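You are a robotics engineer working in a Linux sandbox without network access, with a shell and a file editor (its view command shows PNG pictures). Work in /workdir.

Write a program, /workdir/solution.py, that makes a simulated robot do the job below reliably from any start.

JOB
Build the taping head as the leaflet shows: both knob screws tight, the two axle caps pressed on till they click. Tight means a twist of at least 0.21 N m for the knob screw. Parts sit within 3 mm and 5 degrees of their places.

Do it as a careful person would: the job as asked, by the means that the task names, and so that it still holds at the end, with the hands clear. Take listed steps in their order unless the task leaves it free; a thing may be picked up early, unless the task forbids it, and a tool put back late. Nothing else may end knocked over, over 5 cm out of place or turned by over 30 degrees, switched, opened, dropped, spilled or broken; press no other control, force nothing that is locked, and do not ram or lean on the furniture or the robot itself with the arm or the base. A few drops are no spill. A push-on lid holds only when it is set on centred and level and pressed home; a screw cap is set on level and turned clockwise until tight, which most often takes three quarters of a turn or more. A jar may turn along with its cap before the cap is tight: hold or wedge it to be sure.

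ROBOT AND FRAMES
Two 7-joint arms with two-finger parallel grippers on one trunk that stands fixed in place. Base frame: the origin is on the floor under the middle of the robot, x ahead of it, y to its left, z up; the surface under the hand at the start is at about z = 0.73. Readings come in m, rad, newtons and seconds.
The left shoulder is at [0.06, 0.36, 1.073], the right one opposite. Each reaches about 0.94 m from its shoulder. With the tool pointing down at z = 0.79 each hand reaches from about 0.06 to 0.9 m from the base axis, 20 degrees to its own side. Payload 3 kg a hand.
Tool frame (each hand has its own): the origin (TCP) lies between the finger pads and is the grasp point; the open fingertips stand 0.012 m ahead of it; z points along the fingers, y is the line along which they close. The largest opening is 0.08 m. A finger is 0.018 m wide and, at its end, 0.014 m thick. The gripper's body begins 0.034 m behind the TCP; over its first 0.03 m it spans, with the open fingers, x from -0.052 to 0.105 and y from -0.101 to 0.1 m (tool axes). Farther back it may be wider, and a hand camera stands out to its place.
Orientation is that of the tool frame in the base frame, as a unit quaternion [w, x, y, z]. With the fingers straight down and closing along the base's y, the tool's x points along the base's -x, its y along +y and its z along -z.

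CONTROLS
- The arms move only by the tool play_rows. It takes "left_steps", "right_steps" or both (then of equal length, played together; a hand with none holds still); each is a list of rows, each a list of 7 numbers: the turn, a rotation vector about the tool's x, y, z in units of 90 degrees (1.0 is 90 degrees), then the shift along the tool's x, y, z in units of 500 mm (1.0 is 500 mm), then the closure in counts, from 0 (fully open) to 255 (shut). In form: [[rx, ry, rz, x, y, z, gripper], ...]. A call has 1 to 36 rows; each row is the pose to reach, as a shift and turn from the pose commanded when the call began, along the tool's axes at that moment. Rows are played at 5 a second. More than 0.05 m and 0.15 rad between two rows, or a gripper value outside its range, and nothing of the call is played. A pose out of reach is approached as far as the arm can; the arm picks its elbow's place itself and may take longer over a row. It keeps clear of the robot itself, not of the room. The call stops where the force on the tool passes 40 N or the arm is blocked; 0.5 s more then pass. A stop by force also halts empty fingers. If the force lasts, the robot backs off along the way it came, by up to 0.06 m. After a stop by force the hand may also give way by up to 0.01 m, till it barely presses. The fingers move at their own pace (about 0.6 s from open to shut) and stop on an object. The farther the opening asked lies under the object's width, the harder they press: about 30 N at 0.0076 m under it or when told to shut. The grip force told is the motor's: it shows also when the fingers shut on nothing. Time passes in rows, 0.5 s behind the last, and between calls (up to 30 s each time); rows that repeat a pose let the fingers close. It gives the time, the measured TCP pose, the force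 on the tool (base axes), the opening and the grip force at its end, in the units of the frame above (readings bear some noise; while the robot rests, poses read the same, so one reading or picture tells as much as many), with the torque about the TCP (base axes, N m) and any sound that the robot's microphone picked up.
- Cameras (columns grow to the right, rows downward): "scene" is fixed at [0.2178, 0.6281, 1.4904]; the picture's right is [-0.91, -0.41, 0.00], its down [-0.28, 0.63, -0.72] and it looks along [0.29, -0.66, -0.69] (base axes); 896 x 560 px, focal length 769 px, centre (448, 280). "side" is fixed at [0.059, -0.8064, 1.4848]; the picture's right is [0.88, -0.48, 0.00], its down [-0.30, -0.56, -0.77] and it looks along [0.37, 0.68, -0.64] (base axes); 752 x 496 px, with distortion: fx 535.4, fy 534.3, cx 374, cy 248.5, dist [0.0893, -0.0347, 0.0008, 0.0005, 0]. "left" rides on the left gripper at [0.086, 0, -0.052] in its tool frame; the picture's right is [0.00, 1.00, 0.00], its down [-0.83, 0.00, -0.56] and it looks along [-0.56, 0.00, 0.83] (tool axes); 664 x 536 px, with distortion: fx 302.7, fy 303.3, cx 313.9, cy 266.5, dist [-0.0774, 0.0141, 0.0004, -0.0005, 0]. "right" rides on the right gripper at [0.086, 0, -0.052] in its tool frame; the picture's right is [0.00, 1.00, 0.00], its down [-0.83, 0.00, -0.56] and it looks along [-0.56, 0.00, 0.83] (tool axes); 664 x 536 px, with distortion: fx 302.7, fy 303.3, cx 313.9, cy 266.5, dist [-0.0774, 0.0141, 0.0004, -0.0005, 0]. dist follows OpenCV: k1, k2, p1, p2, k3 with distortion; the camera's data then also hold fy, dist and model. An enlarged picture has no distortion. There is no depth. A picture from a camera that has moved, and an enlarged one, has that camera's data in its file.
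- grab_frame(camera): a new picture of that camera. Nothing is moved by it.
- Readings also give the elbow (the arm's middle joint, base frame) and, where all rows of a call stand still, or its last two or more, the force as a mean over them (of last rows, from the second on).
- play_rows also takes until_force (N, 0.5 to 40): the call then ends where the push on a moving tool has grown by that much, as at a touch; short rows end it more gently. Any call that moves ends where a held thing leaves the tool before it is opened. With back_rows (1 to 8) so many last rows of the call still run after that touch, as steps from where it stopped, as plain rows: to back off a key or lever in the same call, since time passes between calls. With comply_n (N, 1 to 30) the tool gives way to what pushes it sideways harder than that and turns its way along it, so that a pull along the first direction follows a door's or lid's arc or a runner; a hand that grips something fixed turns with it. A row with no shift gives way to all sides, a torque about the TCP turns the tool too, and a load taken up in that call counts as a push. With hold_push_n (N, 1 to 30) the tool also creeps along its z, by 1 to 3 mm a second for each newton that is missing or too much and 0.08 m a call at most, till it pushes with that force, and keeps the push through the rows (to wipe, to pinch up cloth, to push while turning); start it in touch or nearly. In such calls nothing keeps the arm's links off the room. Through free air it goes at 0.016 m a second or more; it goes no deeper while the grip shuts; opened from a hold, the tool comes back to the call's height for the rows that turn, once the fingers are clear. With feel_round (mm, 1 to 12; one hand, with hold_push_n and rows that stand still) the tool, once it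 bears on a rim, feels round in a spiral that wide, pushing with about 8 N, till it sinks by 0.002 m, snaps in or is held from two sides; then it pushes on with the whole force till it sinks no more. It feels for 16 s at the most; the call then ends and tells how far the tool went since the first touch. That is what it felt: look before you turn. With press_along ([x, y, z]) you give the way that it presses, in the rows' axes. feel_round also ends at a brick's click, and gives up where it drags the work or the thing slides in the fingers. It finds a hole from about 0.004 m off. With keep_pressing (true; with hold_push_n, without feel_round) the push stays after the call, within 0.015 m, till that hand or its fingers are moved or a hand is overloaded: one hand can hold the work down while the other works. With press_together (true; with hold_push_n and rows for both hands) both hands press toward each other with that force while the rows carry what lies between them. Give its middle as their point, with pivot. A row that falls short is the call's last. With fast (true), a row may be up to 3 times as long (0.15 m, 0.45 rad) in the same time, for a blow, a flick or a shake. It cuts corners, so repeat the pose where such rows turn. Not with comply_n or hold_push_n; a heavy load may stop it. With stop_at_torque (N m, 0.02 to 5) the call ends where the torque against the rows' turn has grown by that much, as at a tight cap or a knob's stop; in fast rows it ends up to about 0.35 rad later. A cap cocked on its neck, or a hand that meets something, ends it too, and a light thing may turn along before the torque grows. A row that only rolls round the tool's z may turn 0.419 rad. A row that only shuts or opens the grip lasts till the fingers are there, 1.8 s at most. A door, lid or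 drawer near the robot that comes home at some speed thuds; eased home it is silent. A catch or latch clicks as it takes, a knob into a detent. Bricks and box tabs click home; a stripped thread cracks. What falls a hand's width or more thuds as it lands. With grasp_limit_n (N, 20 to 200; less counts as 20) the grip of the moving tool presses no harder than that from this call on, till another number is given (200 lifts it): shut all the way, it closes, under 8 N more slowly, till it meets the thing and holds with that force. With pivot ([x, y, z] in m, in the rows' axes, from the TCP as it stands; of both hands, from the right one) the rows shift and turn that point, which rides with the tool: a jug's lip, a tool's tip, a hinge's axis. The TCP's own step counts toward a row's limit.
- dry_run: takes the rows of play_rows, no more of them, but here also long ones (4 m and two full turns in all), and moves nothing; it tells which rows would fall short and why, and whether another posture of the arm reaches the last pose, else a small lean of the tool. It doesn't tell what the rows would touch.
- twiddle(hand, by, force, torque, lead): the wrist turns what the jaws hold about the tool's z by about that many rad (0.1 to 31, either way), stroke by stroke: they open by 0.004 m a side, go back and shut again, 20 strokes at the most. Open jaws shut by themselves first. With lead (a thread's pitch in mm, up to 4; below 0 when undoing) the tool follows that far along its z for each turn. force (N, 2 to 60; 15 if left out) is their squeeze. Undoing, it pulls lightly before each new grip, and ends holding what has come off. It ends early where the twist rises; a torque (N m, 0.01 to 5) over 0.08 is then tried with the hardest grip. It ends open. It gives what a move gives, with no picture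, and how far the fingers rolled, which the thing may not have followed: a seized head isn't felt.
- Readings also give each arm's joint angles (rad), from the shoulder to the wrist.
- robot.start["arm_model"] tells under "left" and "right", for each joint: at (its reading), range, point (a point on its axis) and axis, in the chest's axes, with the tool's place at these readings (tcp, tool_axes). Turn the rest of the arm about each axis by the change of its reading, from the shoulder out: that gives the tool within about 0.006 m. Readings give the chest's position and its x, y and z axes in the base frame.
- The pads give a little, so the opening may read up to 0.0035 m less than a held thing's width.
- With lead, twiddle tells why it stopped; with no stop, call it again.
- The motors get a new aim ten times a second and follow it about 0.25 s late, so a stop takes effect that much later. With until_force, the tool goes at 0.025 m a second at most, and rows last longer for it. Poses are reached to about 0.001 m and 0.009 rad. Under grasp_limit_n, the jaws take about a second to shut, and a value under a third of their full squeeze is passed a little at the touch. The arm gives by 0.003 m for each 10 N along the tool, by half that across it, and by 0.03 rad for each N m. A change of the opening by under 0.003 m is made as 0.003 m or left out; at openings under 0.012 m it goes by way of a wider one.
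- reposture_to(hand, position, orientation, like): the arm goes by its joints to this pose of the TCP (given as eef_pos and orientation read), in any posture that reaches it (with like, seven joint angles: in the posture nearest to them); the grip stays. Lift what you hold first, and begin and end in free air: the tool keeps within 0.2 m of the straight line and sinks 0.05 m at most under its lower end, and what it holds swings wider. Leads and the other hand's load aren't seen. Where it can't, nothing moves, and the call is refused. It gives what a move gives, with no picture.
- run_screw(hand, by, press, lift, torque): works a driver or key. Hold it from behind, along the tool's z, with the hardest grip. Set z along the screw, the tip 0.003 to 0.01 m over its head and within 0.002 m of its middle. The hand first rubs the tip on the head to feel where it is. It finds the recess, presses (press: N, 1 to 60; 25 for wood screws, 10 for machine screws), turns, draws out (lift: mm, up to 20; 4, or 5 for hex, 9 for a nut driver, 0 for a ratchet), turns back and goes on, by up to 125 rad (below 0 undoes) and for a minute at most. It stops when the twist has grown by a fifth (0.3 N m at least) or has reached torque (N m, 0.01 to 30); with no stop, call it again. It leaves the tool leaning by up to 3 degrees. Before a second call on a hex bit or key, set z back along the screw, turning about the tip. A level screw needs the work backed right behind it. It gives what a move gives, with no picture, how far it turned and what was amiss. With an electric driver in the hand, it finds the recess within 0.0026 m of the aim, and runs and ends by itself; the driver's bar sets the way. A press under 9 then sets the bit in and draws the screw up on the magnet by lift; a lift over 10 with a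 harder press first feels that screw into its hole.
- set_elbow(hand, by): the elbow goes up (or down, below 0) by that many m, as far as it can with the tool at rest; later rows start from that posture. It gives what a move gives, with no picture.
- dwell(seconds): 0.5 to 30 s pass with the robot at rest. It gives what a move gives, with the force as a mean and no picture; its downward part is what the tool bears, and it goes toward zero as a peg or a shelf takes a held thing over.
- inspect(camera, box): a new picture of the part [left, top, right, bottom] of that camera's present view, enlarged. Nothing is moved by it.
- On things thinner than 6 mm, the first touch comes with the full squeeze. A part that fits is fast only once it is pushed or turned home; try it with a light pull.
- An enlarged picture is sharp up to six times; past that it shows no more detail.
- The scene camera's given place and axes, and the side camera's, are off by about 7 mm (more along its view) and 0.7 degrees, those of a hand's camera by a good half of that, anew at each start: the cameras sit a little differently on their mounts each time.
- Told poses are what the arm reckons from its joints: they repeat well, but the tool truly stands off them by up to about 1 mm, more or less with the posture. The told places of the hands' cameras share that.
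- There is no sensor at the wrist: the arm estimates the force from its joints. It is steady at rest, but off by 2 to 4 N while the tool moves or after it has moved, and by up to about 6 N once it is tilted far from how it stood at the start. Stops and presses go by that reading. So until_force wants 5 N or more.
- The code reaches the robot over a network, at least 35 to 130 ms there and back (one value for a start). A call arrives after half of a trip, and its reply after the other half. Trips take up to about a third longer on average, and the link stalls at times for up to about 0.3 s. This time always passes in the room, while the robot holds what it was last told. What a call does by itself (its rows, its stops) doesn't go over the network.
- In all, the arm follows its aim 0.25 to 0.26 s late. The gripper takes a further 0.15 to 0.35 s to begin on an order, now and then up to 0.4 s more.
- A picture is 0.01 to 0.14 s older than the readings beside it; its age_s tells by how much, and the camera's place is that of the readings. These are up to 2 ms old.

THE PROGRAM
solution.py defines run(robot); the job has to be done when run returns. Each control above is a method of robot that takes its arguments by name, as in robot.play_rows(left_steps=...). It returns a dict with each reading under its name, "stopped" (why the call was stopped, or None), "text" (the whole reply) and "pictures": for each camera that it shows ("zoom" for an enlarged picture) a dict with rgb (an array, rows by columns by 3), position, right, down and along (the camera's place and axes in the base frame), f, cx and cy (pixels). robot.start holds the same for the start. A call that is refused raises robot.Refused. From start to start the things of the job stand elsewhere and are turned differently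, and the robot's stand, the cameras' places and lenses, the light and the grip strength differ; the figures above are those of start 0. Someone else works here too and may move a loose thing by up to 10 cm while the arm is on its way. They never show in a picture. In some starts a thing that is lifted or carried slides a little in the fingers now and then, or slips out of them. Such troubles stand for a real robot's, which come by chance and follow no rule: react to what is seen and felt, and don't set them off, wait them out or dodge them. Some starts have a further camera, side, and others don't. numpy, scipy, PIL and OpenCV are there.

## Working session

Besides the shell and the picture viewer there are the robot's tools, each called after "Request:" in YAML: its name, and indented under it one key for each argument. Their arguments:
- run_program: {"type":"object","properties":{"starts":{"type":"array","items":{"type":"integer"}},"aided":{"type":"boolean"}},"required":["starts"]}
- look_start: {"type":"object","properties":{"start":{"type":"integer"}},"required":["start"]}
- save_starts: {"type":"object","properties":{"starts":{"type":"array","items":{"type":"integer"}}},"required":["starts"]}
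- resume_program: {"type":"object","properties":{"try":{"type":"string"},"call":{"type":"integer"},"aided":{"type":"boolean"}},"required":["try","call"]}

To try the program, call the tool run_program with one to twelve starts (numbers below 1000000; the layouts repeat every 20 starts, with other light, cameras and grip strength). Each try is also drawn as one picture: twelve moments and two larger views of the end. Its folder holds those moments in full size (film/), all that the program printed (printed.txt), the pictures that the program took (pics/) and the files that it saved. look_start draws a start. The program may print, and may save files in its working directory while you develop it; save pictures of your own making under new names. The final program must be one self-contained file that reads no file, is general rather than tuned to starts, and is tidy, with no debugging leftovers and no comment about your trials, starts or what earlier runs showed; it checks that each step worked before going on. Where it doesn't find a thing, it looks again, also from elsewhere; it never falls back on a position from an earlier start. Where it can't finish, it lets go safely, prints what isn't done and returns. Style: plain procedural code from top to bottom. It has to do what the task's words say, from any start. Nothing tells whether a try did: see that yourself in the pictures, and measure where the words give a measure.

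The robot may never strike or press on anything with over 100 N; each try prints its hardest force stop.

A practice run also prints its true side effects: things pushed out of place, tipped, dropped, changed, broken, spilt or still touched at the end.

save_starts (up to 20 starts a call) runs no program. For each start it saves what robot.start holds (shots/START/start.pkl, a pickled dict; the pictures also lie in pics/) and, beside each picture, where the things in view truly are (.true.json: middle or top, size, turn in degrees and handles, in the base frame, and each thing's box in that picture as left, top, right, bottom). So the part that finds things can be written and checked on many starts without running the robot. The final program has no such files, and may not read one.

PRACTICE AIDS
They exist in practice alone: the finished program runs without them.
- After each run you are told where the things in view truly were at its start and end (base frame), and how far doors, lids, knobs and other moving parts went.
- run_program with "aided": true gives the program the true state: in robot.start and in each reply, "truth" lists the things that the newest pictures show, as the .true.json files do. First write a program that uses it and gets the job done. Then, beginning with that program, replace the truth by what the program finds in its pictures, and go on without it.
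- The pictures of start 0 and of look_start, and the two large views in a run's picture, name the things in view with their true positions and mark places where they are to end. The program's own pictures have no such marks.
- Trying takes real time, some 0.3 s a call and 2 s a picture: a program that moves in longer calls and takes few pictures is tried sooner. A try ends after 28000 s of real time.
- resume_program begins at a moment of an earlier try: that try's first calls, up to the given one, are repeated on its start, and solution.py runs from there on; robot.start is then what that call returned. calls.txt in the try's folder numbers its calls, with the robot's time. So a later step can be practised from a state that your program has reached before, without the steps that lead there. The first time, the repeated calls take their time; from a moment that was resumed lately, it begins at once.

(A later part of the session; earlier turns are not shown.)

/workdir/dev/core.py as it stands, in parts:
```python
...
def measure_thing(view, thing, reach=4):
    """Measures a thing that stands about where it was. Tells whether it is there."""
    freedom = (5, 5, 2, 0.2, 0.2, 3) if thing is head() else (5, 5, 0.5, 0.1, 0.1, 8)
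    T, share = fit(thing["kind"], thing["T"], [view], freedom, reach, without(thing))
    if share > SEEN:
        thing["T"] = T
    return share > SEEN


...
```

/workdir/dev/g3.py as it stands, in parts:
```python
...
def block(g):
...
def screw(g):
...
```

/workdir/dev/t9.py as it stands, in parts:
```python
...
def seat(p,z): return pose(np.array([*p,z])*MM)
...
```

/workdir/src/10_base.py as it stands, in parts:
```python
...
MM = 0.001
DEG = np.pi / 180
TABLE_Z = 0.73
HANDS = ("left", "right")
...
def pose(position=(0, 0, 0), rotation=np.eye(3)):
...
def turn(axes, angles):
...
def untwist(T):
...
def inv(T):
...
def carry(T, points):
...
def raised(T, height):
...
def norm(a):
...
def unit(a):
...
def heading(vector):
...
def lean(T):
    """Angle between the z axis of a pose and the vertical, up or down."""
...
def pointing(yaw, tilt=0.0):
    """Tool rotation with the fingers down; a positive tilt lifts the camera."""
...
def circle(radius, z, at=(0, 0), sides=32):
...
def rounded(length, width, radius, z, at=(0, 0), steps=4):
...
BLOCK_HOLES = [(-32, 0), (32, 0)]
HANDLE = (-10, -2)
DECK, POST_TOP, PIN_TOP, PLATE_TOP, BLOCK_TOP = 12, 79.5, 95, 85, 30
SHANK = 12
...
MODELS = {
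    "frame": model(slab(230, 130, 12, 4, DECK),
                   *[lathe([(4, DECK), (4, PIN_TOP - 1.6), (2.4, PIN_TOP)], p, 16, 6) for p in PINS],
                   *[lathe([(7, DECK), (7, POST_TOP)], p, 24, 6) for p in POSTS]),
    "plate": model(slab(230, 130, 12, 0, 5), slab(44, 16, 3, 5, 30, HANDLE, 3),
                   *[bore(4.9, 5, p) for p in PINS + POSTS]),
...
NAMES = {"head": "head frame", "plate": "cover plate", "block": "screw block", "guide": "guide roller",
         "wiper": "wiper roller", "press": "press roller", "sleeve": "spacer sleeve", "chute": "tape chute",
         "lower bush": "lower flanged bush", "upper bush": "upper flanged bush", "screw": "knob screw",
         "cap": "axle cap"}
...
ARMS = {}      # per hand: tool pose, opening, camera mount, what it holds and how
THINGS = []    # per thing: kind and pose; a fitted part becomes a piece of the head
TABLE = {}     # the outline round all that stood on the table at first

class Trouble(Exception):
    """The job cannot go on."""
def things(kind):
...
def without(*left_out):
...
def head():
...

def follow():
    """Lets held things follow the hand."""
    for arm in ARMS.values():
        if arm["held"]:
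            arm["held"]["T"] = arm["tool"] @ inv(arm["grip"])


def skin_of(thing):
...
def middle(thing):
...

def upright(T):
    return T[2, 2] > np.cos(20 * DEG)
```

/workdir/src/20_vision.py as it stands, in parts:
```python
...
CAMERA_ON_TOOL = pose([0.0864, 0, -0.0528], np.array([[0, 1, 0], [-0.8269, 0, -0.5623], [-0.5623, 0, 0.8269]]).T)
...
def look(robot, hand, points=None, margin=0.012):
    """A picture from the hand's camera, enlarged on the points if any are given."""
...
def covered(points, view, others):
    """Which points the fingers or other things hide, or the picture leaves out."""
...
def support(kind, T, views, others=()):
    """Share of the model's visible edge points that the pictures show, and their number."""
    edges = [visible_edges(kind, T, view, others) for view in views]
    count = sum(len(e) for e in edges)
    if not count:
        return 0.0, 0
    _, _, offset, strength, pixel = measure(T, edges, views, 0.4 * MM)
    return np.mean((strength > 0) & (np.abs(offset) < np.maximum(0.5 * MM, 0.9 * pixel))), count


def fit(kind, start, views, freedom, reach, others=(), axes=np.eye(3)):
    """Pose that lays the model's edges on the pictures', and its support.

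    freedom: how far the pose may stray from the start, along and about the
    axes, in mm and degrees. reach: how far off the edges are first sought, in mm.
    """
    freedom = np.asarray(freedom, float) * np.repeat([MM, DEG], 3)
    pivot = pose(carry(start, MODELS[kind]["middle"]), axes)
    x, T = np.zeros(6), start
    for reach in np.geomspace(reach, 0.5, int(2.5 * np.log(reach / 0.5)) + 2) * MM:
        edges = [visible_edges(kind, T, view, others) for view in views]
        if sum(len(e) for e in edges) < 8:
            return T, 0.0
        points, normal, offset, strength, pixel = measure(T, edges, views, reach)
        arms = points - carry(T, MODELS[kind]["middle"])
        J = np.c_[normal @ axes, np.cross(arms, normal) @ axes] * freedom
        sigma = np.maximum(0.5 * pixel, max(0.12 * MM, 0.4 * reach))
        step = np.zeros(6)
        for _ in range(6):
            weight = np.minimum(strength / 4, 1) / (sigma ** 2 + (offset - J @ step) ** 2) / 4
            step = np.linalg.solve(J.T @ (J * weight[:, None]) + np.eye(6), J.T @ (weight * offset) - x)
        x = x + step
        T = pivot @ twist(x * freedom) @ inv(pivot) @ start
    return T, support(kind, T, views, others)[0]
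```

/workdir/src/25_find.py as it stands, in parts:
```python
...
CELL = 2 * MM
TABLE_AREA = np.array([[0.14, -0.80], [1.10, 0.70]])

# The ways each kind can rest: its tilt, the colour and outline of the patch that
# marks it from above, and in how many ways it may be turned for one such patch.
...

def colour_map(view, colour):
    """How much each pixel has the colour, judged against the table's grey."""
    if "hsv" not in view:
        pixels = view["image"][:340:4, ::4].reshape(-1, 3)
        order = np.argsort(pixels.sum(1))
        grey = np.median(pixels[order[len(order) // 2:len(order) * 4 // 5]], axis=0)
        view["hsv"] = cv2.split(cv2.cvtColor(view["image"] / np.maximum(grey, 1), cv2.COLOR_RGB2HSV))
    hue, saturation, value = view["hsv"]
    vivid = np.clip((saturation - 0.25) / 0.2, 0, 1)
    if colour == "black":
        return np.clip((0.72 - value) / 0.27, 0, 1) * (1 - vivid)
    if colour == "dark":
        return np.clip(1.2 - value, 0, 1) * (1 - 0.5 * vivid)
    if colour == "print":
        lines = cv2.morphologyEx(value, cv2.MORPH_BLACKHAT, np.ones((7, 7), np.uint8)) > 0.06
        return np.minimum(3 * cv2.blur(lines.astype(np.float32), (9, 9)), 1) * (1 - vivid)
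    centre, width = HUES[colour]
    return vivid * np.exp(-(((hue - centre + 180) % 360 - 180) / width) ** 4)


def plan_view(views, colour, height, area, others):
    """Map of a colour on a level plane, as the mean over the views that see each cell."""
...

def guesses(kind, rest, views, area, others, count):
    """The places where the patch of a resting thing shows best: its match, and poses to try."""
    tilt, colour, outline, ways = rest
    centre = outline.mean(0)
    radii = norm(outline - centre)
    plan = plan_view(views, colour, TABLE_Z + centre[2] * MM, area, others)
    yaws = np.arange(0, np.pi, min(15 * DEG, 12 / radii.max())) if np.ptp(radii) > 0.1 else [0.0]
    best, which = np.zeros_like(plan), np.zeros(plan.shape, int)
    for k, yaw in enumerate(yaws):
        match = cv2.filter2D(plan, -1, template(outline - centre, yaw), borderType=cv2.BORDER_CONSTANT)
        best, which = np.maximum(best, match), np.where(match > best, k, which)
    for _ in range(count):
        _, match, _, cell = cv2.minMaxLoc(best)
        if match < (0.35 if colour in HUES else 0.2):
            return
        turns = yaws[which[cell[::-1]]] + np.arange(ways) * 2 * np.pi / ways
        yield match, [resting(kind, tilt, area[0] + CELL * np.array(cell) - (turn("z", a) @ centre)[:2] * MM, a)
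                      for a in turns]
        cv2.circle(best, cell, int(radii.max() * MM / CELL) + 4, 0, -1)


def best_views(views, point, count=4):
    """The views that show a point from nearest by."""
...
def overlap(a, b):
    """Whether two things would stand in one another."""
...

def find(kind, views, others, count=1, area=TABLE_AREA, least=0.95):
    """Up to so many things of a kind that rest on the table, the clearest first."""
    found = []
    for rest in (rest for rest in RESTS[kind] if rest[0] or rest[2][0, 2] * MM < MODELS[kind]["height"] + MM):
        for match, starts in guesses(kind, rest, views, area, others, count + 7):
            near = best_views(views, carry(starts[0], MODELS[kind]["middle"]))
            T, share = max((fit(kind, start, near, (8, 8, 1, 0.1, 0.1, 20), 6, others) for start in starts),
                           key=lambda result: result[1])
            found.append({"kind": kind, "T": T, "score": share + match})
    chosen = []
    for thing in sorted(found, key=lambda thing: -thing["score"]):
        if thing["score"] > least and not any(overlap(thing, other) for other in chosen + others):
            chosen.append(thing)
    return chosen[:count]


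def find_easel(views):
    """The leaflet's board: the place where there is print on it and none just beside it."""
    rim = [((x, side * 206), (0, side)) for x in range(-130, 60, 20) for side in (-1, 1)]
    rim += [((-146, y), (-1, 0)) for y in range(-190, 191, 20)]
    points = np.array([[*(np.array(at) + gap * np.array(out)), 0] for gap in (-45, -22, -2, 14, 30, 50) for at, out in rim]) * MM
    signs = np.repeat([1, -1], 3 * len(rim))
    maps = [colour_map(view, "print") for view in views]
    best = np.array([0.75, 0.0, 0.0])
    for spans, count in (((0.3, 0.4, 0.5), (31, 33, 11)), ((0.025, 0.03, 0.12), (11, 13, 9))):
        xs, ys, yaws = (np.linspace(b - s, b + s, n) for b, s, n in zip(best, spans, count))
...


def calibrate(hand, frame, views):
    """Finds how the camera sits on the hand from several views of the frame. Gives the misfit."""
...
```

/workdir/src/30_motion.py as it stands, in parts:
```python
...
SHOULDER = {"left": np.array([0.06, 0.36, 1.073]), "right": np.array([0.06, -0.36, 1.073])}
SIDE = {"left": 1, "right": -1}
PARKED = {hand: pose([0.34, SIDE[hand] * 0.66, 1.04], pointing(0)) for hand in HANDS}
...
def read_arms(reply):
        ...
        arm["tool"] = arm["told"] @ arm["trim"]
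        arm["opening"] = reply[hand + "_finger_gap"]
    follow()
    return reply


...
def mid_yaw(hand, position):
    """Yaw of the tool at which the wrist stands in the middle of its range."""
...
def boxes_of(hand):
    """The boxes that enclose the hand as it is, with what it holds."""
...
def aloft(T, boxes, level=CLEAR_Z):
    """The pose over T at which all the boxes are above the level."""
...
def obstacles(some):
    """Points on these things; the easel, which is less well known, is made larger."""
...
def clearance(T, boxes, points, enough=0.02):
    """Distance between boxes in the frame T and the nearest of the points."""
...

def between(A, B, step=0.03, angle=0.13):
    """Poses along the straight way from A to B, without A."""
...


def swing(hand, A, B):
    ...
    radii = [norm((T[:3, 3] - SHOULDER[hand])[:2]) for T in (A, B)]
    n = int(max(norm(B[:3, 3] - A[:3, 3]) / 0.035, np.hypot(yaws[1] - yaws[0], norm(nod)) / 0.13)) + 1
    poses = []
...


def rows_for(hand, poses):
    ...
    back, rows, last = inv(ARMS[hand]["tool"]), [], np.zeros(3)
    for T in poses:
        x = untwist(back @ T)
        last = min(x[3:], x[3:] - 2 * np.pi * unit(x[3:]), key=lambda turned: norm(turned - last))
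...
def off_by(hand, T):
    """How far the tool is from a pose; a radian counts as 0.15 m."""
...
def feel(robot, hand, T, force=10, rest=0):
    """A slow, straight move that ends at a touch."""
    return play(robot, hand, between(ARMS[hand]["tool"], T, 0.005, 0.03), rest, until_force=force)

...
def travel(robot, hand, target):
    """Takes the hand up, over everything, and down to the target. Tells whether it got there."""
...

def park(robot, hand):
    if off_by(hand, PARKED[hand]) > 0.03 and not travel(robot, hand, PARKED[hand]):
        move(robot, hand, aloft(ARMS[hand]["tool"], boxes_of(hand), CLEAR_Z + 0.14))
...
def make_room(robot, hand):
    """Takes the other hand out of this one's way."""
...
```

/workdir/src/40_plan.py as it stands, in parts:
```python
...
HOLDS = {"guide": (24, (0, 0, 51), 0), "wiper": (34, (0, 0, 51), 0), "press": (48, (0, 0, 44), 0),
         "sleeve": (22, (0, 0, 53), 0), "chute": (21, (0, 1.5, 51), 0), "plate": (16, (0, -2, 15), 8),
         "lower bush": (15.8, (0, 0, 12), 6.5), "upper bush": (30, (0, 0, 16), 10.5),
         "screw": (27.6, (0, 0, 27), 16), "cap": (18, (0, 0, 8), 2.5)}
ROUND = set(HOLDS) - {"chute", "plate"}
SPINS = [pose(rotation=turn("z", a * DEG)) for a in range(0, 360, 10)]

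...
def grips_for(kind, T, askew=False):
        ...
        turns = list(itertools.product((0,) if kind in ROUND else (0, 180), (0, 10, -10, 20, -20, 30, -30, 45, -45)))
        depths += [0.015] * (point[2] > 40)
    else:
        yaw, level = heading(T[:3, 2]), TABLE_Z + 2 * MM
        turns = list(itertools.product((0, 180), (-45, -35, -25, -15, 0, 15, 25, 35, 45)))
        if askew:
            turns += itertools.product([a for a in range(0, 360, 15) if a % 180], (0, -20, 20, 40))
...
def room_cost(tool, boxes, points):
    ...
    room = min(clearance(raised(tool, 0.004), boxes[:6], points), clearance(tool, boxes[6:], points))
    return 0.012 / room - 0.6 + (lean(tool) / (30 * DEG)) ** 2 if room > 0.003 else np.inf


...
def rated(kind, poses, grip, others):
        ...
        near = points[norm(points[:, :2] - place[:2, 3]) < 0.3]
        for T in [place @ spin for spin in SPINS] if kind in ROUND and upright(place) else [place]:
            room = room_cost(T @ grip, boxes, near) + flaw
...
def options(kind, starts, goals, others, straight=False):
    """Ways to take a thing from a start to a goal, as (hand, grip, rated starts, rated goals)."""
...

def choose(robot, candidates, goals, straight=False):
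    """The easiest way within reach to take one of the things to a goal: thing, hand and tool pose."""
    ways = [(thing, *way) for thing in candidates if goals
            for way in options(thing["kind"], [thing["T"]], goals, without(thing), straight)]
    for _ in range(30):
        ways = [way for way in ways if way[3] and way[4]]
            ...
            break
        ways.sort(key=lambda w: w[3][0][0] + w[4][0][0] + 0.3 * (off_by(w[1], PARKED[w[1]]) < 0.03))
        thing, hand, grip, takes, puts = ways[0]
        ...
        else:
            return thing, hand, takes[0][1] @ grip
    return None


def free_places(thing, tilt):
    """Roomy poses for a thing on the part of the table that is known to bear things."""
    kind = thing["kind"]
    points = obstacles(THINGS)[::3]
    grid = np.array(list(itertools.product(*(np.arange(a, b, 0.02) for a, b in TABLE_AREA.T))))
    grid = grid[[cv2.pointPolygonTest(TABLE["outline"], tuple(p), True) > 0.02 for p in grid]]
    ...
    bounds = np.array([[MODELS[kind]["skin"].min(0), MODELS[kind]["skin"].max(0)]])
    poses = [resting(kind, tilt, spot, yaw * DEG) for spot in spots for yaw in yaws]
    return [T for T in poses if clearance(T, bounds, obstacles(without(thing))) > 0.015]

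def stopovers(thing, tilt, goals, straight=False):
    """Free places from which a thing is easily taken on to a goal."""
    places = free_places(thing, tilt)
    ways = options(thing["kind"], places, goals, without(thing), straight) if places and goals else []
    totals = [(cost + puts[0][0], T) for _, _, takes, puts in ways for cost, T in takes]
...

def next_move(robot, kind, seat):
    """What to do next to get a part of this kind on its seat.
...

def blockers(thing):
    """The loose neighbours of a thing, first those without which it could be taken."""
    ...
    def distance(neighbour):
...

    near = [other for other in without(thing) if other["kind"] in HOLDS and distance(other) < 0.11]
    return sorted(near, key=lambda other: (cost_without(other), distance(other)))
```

View /workdir/dev/v.png

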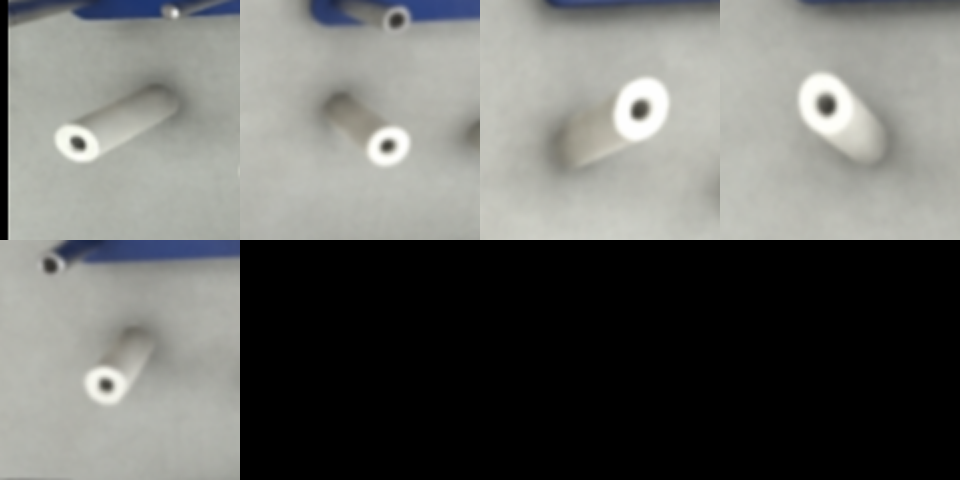

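```bash
cd /workdir && python - <<'E'
# ---------------- base
p='src/10_base.py'; s=open(p).read()
s=s.replace('''def upright(T):
    return T[2, 2] > np.cos(20 * DEG)''','''def tilt_of(T):
    """Degrees by which a thing is tipped from standing upright."""
    return np.arccos(np.clip(T[2, 2], -1, 1)) / DEG


def upright(T):
    return tilt_of(T) < 20''')
open(p,'w').write(s)

# ---------------- vision
p='src/20_vision.py'; s=open(p).read()
s=s.replace('''    """Share of the model's visible edge points that the pictures show, and their number."""''','''    """Share of the model's visible edge points that the pictures show; a few points count for little."""''')
s=s.replace('''        return 0.0, 0
''','''        return 0.0
''')
s=s.replace('''    return np.mean((strength > 0) & (np.abs(offset) < np.maximum(0.5 * MM, 0.9 * pixel))), count''','''    return np.sum((strength > 0) & (np.abs(offset) < np.maximum(0.5 * MM, 0.9 * pixel))) / max(count, 35)''')
s=s.replace("support(kind, T, views, others)[0]","support(kind, T, views, others)")
open(p,'w').write(s)

# ---------------- find
p='src/25_find.py'; s=open(p).read()
old=s[s.index("# The ways each kind can rest"):s.index("def colour_map(")]
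new='''# The ways each kind can rest: its tilt, its spin about its own axis, the colour and outline
# of the patch that marks it from above, and in how many ways it may be turned for one such patch.
RESTS = {
    "head": [(0, 0, "blue", rounded(230, 130, 12, DECK), 2), (0, 0, "black", rounded(44, 16, 3, 110, HANDLE), 2)],
    "block": [(0, 0, "black", rounded(108, 44, 4, BLOCK_TOP), 1)],
    "plate": [(0, 0, "black", rounded(44, 16, 3, 30, HANDLE), 2)],
    "press": [(0, 0, "black", circle(24, 57), 1), (90, 0, "black", rounded(57, 48, 1, 24), 4)],
    "wiper": [(0, 0, "red", circle(17, 66), 1), (90, 0, "red", rounded(66, 34, 1, 17), 1)],
    "chute": [(0, 0, "green", rounded(58, 18, 4, 66), 2), (90, 0, "green", rounded(66, 18, 4, 55), 2),
              *[(90, spin, "green", rounded(66, 58, 1, 12), 4) for spin in (90, -90)]],
    "sleeve": [(0, 0, "dark", circle(7.5, 67), 1), (90, 0, "shaded", rounded(72, 26, 1, 11), 1)],
    "guide": [(0, 0, "dark", circle(4.5, 65), 1), (90, 0, "shaded", rounded(70, 28, 1, 12), 1)],
    "upper bush": [(0, 0, "orange", circle(15, 18), 1), (61.5, 0, "orange", circle(12, 12), 8),
                   (180, 0, "orange", circle(15, 5), 1)],
    "lower bush": [(0, 0, "orange", circle(15, 5), 1), (118.5, 0, "orange", circle(12, 12), 8),
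                   (180, 0, "orange", circle(15, 18), 1)],
    "screw": [(65.5, 0, "red", circle(13, 16, (9, 0)), 8), (90, 0, "red", circle(12, 14, (11, 0)), 8),
              (180, 0, "red", circle(14, 10), 1)],
    "cap": [(0, 0, "yellow", circle(9, 12), 1), (90, 0, "yellow", circle(9, 9), 8), (180, 0, "yellow", circle(9, 12), 1)],
}


def resting(kind, tilt, position, yaw, spin=0, level=TABLE_Z):
    """Pose of a thing that rests on a level face with this tilt."""
    shape, R = MODELS[kind], turn("YZ", [tilt * DEG, spin * DEG])
    shift = -R[:, 2] * shape["middle"][2]
    shift[2] = -(shape["edges"][:, :3] @ R[2]).min() if tilt else 0
    return pose([*position[:2], level], turn("z", yaw)) @ pose(shift, R)


'''
s=s.replace(old,new)
s=s.replace('''    if colour == "print":''','''    if colour == "shaded":
        steps = cv2.morphologyEx(value, cv2.MORPH_GRADIENT, np.ones((5, 5), np.uint8))
        return np.clip((steps - 0.03) / 0.12, 0, 1) * (1 - vivid)
    if colour == "print":''')
s=s.replace('''def guesses(kind, rest, views, area, others, count):''','''def guesses(kind, rest, views, level, area, others, count):''')
s=s.replace("    tilt, colour, outline, ways = rest\n","    tilt, spin, colour, outline, ways = rest\n")
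s=s.replace("plan_view(views, colour, TABLE_Z + centre[2] * MM, area, others)","plan_view(views, colour, level + centre[2] * MM, area, others)")
s=s.replace('''        yield match, [resting(kind, tilt, area[0] + CELL * np.array(cell) - (turn("z", a) @ centre)[:2] * MM, a)
                      for a in turns]''','''        patch = area[0] + CELL * np.array(cell)
        yield match, [resting(kind, tilt, patch - (turn("z", a) @ centre)[:2] * MM, a, spin, level) for a in turns]''')
old=s[s.index("def find(kind"):s.index("def find_easel(")]
new='''def floors(others, area):
    """Where a thing may have come to rest, as level and area: the table, and the flat tops of other things."""
    found = [(TABLE_Z, area)]
    for thing in others:
        top = {"block": BLOCK_TOP, "plate": 5, "head": PLATE_TOP if is_covered() else DECK}.get(thing["kind"])
        points = skin_of(thing)[:, :2]
        if top and (points.max(0) > area[0]).all() and (points.min(0) < area[1]).all():
            found.append((TABLE_Z + top * MM, np.array([points.min(0) - 0.03, points.max(0) + 0.03])))
    return found


def find(kind, views, others, area=TABLE_AREA, fallen=False):
    """What the views show that may be a thing of this kind, the clearest first."""
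    rests, places = RESTS[kind][:1], [(TABLE_Z, area)]
    if kind == "head":
        rests = [RESTS[kind][is_covered()]]
    elif fallen:
        rests, places = RESTS[kind], floors(others, area)
    found = []
    for rest, (level, area) in itertools.product(rests, places):
        for match, starts in guesses(kind, rest, views, level, area, others, 9 if level == TABLE_Z else 2):
            near = best_views(views, carry(starts[0], MODELS[kind]["middle"]))
            T, share = max((fit(kind, start, near, (8, 8, 1, 0.1, 0.1, 20), 6, others) for start in starts),
                           key=lambda result: result[1])
            found.append({"kind": kind, "T": T, "share": share, "score": share + match})
    found = [thing for thing in found if thing["share"] > 0.3 and thing["score"] > 0.7]
    return sorted(found, key=lambda thing: -thing["score"])


'''
s=s.replace(old,new)
open(p,'w').write(s)
p='src/10_base.py'; s=open(p).read()
s=s.replace('''def follow():''','''def is_covered():
    """Whether the plate, whose handle stands over the pins, is on the head."""
    return bool(MODELS["head"]["height"] > (PIN_TOP + 10) * MM)


def follow():''')
open(p,'w').write(s)

# ---------------- motion
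p='src/30_motion.py'; s=open(p).read()
s=s.replace("def between(A, B, step=0.03, angle=0.13):","def between(A, B, step=0.03, angle=0.11):")
s=s.replace("norm(nod)) / 0.13)) + 1","norm(nod)) / 0.105)) + 1")
s=s.replace('''    for T in poses:
        if len(calls[-1]) == 30 or norm(untwist(inv(first) @ T)[3:]) > 2.7:''','''    for T in [T for A, B in zip([first] + poses, poses) for T in between(A, B, 0.045)]:
        if len(calls[-1]) == 32 or norm(untwist(inv(first) @ T)[3:]) > 2.4:''')
s=s.replace("between(ARMS[hand][\"tool\"], T, 0.005, 0.03)","between(ARMS[hand][\"tool\"], T, 0.003, 0.03)")
s=s.replace('''        arm["opening"] = reply[hand + "_finger_gap"]
    follow()''','''        arm["opening"] = reply[hand + "_finger_gap"]
    SOUNDS.extend(re.findall(r"heard: (.*)", reply.get("text", "")))
    follow()''')
open(p,'w').write(s)
p='src/10_base.py'; s=open(p).read()
s=s.replace("TABLE = {} ","SOUNDS = []    # what the microphone has picked up\nTABLE = {} ")
open(p,'w').write(s)

# ---------------- plan
p='src/40_plan.py'; s=open(p).read()
s=s.replace('''SPINS = [''','''# The tilts at which a fallen thing may be let go so that it settles nearer to upright.
TIPPED = {"cap": (25, 90, 110), "screw": (65.5, 90, 110), "lower bush": (30, 55, 118.5), "upper bush": (61.5, 100)}
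SPINS = [''')
s=s.replace('''        depths += [0.015] * (point[2] > 40)
    else:
        yaw, level = heading(T[:3, 2]), TABLE_Z + 2 * MM
        turns''','''        depths += [0.015] * (point[2] > 40)
    else:
        yaw, level = heading(T[:3, 2]), carry(T, MODELS[kind]["skin"])[:, 2].min() + 2 * MM
        point = (0, 0, 3) if kind == "lower bush" else point
        turns''')
s=s.replace("if kind in ROUND and upright(place) else [place]:","if kind in ROUND and lean(place) < 20 * DEG else [place]:")
s=s.replace('''    ways = [(thing, *way) for thing in candidates if goals
            for way in options(thing["kind"], [thing["T"]], goals, without(thing), straight)]
    for _ in range(30):''','''    ways = [(thing, *way) for thing in candidates if goals
            for way in options(thing["kind"], aspects(thing), goals, without(thing), straight)]
    for _ in range(60):''')
s=s.replace('''        else:
            return thing, hand, takes[0][1] @ grip
''','''        else:
            thing["T"] = takes[0][1]
            return thing, hand, thing["T"] @ grip
''')
s=s.replace('''def choose(''','''def aspects(thing):
    """A thing's pose, and the other way to read it if it lies and both its ends are alike."""
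    if upright(thing["T"]) or MODELS[thing["kind"]]["height"] < 0.05:
        return [thing["T"]]
    centre = pose(carry(thing["T"], [0, 0, MODELS[thing["kind"]]["middle"][2]]))
    return [thing["T"], centre @ pose(rotation=turn("z", np.pi)) @ inv(centre) @ thing["T"]]


def choose(''')
s=s.replace('''def free_places(thing, tilt):
    """Roomy poses for a thing on the part of the table that is known to bear things."""
    kind = thing["kind"]
''','''def free_places(thing, tilt):
    """Roomy poses for a thing on the part of the table that is known to bear things."""
    kind = thing["kind"]
    spin = -heading(-thing["T"][2]) / DEG if kind == "chute" and tilt else 0
''')
s=s.replace("poses = [resting(kind, tilt, spot, yaw * DEG) for","poses = [resting(kind, tilt, spot, yaw * DEG, spin) for")
old=s[s.index("def next_move("):s.index("def blockers(")]
new='''def block_holes():
    """The poses of a screw in the free holes of the block."""
    stands = [things("block")[0]["T"] @ pose(np.array([*hole, BLOCK_TOP - SHANK]) * MM) for hole in BLOCK_HOLES]
    return [T for T in stands if all(norm(screw["T"][:3, 3] - T[:3, 3]) > 0.01 for screw in things("screw"))]


def stages(thing, goals):
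    """Places that bring a part nearer to its goal, the best first, each with the thing that they lie on."""
    kind, tilt = thing["kind"], tilt_of(thing["T"])
    if kind == "screw":
        stands = block_holes()
        yield stands, things("block")[0]
    else:
        stands = stopovers(thing, 0, goals)
        yield stands, None
    if not upright(thing["T"]):
        yield stopovers(thing, tilt, stands or free_places(thing, 0)), None
        for lesser in TIPPED.get(kind, ()):
            if lesser < tilt - 10:
                yield free_places(thing, lesser), None


def next_move(robot, kind, seat):
    """What to do next to get a part of this kind on its seat.

    That is the move itself where it can be made. Else the part is stood up or
    taken to a better place first, or a neighbour is taken out of its way.
    Gives thing, hand, tool pose, the goals and the thing that they lie on.
    """
    goals = [head()["T"] @ seat]
    parts = sorted(things(kind), key=lambda thing: tilt_of(thing["T"]))
    plan = choose(robot, [thing for thing in parts if kind != "screw" or upright(thing["T"])], goals, kind == "screw")
    if plan:
        return *plan, goals, head()
    for thing in parts:
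        for places, host in stages(thing, goals):
            plan = choose(robot, [thing], places)
            if plan:
                return *plan, places, host
    for thing in parts:
        for blocker in blockers(thing):
            places = free_places(blocker, 0 if upright(blocker["T"]) else tilt_of(blocker["T"]))
            places = [T for T in places if norm(T[:2, 3] - thing["T"][:2, 3]) > 0.14]
            plan = choose(robot, [blocker], places)
            if plan:
                return *plan, places, None
    raise Trouble(f"no way was found to take the {NAMES[kind]} to its place")


'''
s=s.replace(old,new)
s=s.replace("def stopovers(thing, tilt, goals, straight=False):","def stopovers(thing, tilt, goals):").replace("places, goals, without(thing), straight) if places","places, goals, without(thing)) if places")
s=s.replace('''if other["kind"] in HOLDS and distance(other) < 0.11]''','''if other["kind"] in HOLDS and distance(other) < 0.11
            and not (other["kind"] == "screw" and upright(other["T"]))]''')
open(p,'w').write(s)
E
cat > src/50_search.py <<'E'


# --------------------------------------------------------------- searching

KIT = {"block": 1, "plate": 1, "press": 1, "wiper": 1, "chute": 1, "sleeve": 2, "guide": 3,
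       "upper bush": 1, "lower bush": 1, "screw": 2, "cap": 2}
LOOKOUTS = [(0.44, 0.40), (0.66, 0.38), (0.66, 0.12), (0.42, 0.10)]
LOOKOUT_Z = TABLE_Z + 0.295


def measure_thing(view, thing, reach=4):
    """Measures a thing that stands about where it was. Tells whether it is there."""
    big = thing["kind"] in ("head", "plate", "block")
    freedom = (5, 5, 2, 0.2, 0.2, 3) if thing["kind"] == "head" else (5, 5, 0.5, 0.1, 0.1, 8)
    others = [other for other in without(thing) if other["T"] is not None]
    T, share = fit(thing["kind"], thing["T"], [view], freedom, reach, others)
    if share < (0.55 if big else 0.7):
        return False
    thing["T"] = T
    return True


def is_there(robot, hand, thing, reach=4):
    return measure_thing(look(robot, hand, skin_of(thing)), thing, reach)


def measure_grip(robot, hand):
    """Sees whether the held thing has slid or turned in the fingers, and by how much."""
    arm = ARMS[hand]
    thing = arm["held"]
    kind, T, axes = thing["kind"], thing["T"], arm["tool"][:3, :3]
    views = [look(robot, hand, skin_of(thing))]
    T, share = fit(kind, T, views, (0.3, 0.3, 0.3, 0.2, 0.2, 0.2), 1, (), axes)
    if share < 0.9:
        starts = [raised(T, -drop) for drop in (0, 0.005, 0.01, 0.015)]
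        for freedom in ((1, 0.3, 4, 0.3, 0.5, 0.3), (3, 0.5, 4, 1, 8, 1)):
            moved, better = max((fit(kind, start, views, freedom, 3, (), axes) for start in starts),
                                key=lambda result: result[1])
            if better > max(0.6, share + 0.08):
                T, share = moved, better
    if share > 0.6:
        arm["grip"] = inv(T) @ arm["tool"]
        follow()


def gone(robot, hand, spot):
    """The things round a spot that should show in the hand's camera and do not."""
    view, lost = look(robot, hand), []
    for thing in without(*things("easel"), *things("block")):
        points, others = skin_of(thing), without(thing)
        if thing.get("sure") or norm(points[:, :2] - spot[:2]).min() > 0.22:
            continue
        if covered(points, view, others).mean() < 0.4:
            if fit(thing["kind"], thing["T"], [view], (3, 3, 0.5, 0.1, 0.1, 3), 3, others)[1] < 0.25:
                lost.append(thing)
    return lost


def survey(robot, yaw=0.0):
    """Pictures of the whole table from both hands."""
    views = []
    for hand in HANDS:
        make_room(robot, hand)
        for x, y in LOOKOUTS:
            lookout = pose([x, SIDE[hand] * y - 0.04, 1.0], pointing(SIDE[hand] * yaw, 15 * DEG))
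            if travel(robot, hand, aloft(lookout, boxes_of(hand), LOOKOUT_Z)):
                views.append(look(robot, hand))
    return views


def free_hand(point):
    """The empty hand that is best placed to look at a point."""
    empty = [hand for hand in HANDS if not ARMS[hand]["held"]]
    return min(empty, key=lambda hand: norm(point - SHOULDER[hand]) + 0.15 * is_parked(hand))


def views_round(robot, hand, point, turns, points=None):
    """Pictures from over a point, with the hand turned and tilted in these ways."""
    make_room(robot, hand)
    out = (point - SHOULDER[hand])[:2]
    over = np.r_[SHOULDER[hand][:2] + unit(out) * np.clip(norm(out), 0.33, 0.68), TABLE_Z + 0.25]
    boxes, solids = boxes_of(hand), obstacles(things("easel"))
    for yaw, tilt in turns:
        T = pose(over, pointing(mid_yaw(hand, over) + SIDE[hand] * yaw * DEG, tilt * DEG))
        if clearance(T, boxes, solids) < 0.02:
            T = aloft(T, boxes, LOOKOUT_Z)
        if travel(robot, hand, T):
            yield look(robot, hand, points)


def confirmed(robot, candidates, count, certain):
    """Up to so many of the candidates; those that score less than certain are looked at closely first."""
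    chosen, doubts = [], 0
    for thing in candidates:
        if len(chosen) == count or doubts == count + 3:
            break
        if any(overlap(thing, other) for other in THINGS + chosen):
            continue
        if thing["score"] < certain:
            doubts += 1
            spot = middle(thing)
            views = views_round(robot, free_hand(spot), spot, [(0, 0), (90, 0)], skin_of(thing))
            if not any(measure_thing(view, thing, 5) for view in views):
                continue
        chosen.append(thing)
    return chosen


def look_for(robot, lost):
    """Finds things again, first round where they were and then all over the table."""
    spot = middle(lost[0])
    area = np.array([spot[:2] - 0.24, spot[:2] + 0.24])
    THINGS[:] = without(*lost)
    views = list(views_round(robot, free_hand(spot), spot, [(100, 5), (0, 5), (-100, 5)]))
    for yaw in (0, -50 * DEG, None):
        for thing in list(lost) if views else []:
            for found in confirmed(robot, find(thing["kind"], views, THINGS, area, True), 1, np.inf):
                thing.update(sure=norm(middle(found) - middle(thing)) < 0.005, T=found["T"], host=None)
                THINGS.append(thing)
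                lost = [other for other in lost if other is not thing]
        if not lost:
            return
        if yaw is not None:
            views, area = views + survey(robot, yaw), TABLE_AREA
    raise Trouble(f"the {NAMES[lost[0]['kind']]} was not found again")


def set_cameras(robot):
    """Calibrates both hand cameras on the bare frame."""
    turns = [(130, 0), (65, -12), (0, 15), (-60, 0), (-120, 0)]
    for hand in reversed(HANDS):
        for _ in range(3):
            views = list(views_round(robot, hand, middle(head()), turns, skin_of(head())))
            if calibrate(hand, head(), views) < 0.5 * MM:
                break
            ARMS[hand]["mount"] = CAMERA_ON_TOOL
            look_for(robot, [head()])
        else:
            raise Trouble("the cameras could not be calibrated")


def take_stock(robot):
    """Finds the frame, the easel and all the parts."""
    views = []
    for yaw in (0, -50 * DEG, 40 * DEG):
        views += survey(robot, yaw)
        if not things("easel"):
            THINGS.extend(find_easel(views))
        if not things("head"):
            THINGS.extend(find("head", views, THINGS)[:1])
            if not things("head"):
                continue
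            set_cameras(robot)
        for kind, count in KIT.items():
            if len(things(kind)) < count:
                candidates = find(kind, views, THINGS, fallen=yaw != 0)
                THINGS.extend(confirmed(robot, candidates, count - len(things(kind)), 1.15))
        missing = [kind for kind, count in KIT.items() if len(things(kind)) < count]
        if not missing:
            TABLE["outline"] = cv2.convexHull(np.float32(obstacles(THINGS)[:, :2]))
            return
    raise Trouble(f"the {NAMES[missing[0] if things('head') else 'head']} was not found")
E
python - <<'E'
p='/workdir/src/50_search.py'; s=open(p).read()
s=s.replace('''    others = [other for other in without(thing) if other["T"] is not None]
    T, share = fit(thing["kind"], thing["T"], [view], freedom, reach, others)''','''    T, share = fit(thing["kind"], thing["T"], [view], freedom, reach, without(thing))''')
open(p,'w').write(s)
p='/workdir/src/30_motion.py'; s=open(p).read()
s=s.replace('''def park(robot, hand):
    if off_by(hand, PARKED[hand]) > 0.03 and not''','''def is_parked(hand):
    return off_by(hand, PARKED[hand]) < 0.03


def park(robot, hand):
    if not is_parked(hand) and not''')
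open(p,'w').write(s)
p='/workdir/src/40_plan.py'; s=open(p).read()
s=s.replace("0.3 * (off_by(w[1], PARKED[w[1]]) < 0.03)","0.3 * is_parked(w[1])")
open(p,'w').write(s)
p='/workdir/src/20_vision.py'; s=open(p).read()
s=s.replace('''    if arm["held"]:
        view["load"] = arm["held"], dict(arm["held"])
''','''    if arm["held"]:
        view["load"] = arm["held"], dict(arm["held"])
''')
open(p,'w').write(s)
E
cat src/60_handle.py | head -150
```

```text
# ---------------------------------------------------------------- handling

def let_go(robot, hand):
    """Opens the jaws and lifts the hand clear."""
    arm = ARMS[hand]
    opening = arm["opening"] + 0.012
    if arm["held"]:
        opening = max(opening, opening_for(arm["held"]["kind"], arm["grip"]))
    arm["held"] = None
    set_jaws(robot, hand, opening)
    rise(robot, hand)


def rise(robot, hand):
    start = ARMS[hand]["tool"]
    up = aloft(start, boxes_of(hand))
    play(robot, hand, between(start, up, 0.012), rest=3)


def holds(hand):
    """Whether the jaws are as far apart as the held thing is wide."""
    arm = ARMS[hand]
    return bool(arm["held"]) and arm["opening"] > HOLDS[arm["held"]["kind"]][0] * MM - 0.006


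def take(robot, hand, thing, tool):
    """Takes a thing by the planned grip and lifts it. Tells whether it is in the hand."""
    arm, kind = ARMS[hand], thing["kind"]
    grip = inv(thing["T"]) @ tool
    set_jaws(robot, hand, opening_for(kind, grip))
    if not travel(robot, hand, aloft(tool, boxes_of(hand))):
        return False
    lost = gone(robot, hand, middle(thing))
    if not lost and not is_there(robot, hand, thing):
        lost = [thing]
    if lost:
        look_for(robot, hand, lost)
        return False
    move(robot, hand, aloft(thing["T"] @ grip, boxes_of(hand), skin_of(thing)[:, 2].max() + 0.01), rest=3)
    if is_there(robot, hand, thing, 2):
        move(robot, hand, aloft(thing["T"] @ grip, boxes_of(hand), skin_of(thing)[:, 2].max() + 0.006), rest=1)
        feel(robot, hand, thing["T"] @ grip, rest=1)
    if off_by(hand, thing["T"] @ grip) < 0.003:
        grip = inv(thing["T"]) @ arm["tool"]
        set_jaws(robot, hand, 0)
        centre = carry(inv(grip), np.array(HOLDS[kind][1]) * MM)
        arm["held"], arm["grip"] = thing, grip @ pose([0, centre[1], 0])
        if holds(hand):
            rise(robot, hand)
        if holds(hand):
            return True
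        let_go(robot, hand)
    rise(robot, hand)
    look_for(robot, hand, [thing])
    return False


def best_seat(robot, hand, base, seats):
    """The seat, turned as suits the arm, at which the held thing can be put down."""
    arm = ARMS[hand]
    choices = rated(arm["held"]["kind"], [base @ seat for seat in seats], arm["grip"], without(arm["held"]))[hand]
    for _ in range(10):
        if not choices:
            break
        if in_reach(robot, hand, visit(choices[0][1], arm["grip"])):
            return inv(base) @ choices[0][1]
        choices = unlike(choices)
    return None


def sight(robot, hand, seat, grip):
    """Measures the head with the empty hand from where the plate, which hides it, is to be put on."""
    over = raised(head()["T"] @ seat @ grip, 0.07)
    if travel(robot, hand, over) and is_there(robot, hand, head()):
        move(robot, hand, raised(head()["T"] @ seat @ grip, 0.05), rest=3)
        if is_there(robot, hand, head()):
            return True
    look_for(robot, hand, [head()])
    return False


def line_up(robot, hand, host, seat):
    """Brings the held thing to just over its seat, measuring both on the way. Tells whether it got there."""
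    arm = ARMS[hand]
    mouth = TABLE_Z + MM * (8 + (BLOCK_TOP if host["kind"] == "block" else PIN_TOP))
    if not travel(robot, hand, aloft(host["T"] @ seat @ arm["grip"], boxes_of(hand))) or not holds(hand):
        return False
    for level in (mouth, mouth - 0.004):
        view = look(robot, hand, np.vstack([skin_of(host), skin_of(arm["held"])]))
        measure_grip(view)
        if arm["held"]["kind"] != "plate" and not measure_thing(view, host):
            look_for(robot, hand, [host])
            return False
        goal = host["T"] @ seat
        goal = goal @ pose([0, 0, level - goal[2, 3]])
        move(robot, hand, goal @ arm["grip"], rest=3)
    return holds(hand)


def put(robot, hand, host, seats):
    """Lowers the held thing on to one of the seats. Gives its pose there, or None."""
    arm = ARMS[hand]
    for _ in range(1 if host and arm["held"]["kind"] == "plate" else 4):
        if not holds(hand):
            break
        seat = best_seat(robot, hand, host["T"] if host else np.eye(4), seats)
        if seat is None:
            break
        if host:
            if not line_up(robot, hand, host, seat):
                continue
            goal = host["T"] @ seat
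        else:
            if not travel(robot, hand, aloft(seat @ arm["grip"], boxes_of(hand))) or not holds(hand):
                continue
            measure_grip(look(robot, hand, skin_of(arm["held"])))
            move(robot, hand, raised(seat, 0.012) @ arm["grip"], rest=1)
            goal = seat
        feel(robot, hand, goal @ arm["grip"], 8, rest=1)
        if holds(hand) and arm["held"]["T"][2, 3] - goal[2, 3] < 0.003:
            return goal
        rise(robot, hand)
    return None


def leave(robot, hand, place):
    """Lets the held thing go at its place, or after it has slipped out, and sees where it is."""
    thing = ARMS[hand]["held"]
    let_go(robot, hand)
    if place is not None:
        thing["T"] = place
    if not is_there(robot, hand, thing, 8):
        look_for(robot, hand, [thing])


def set_aside(robot, hand):
    """Gets the hand free."""
    thing, place = ARMS[hand]["held"], None
    if holds(hand):
        tilt = 0 if upright(thing["T"]) else np.arccos(thing["T"][2, 2]) / DEG
        place = put(robot, hand, None, free_places(thing, tilt))
        if place is None and holds(hand):
            raise Trouble(f"no place was found to put the {NAMES[thing['kind']]} down")
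    leave(robot, hand, place)
```

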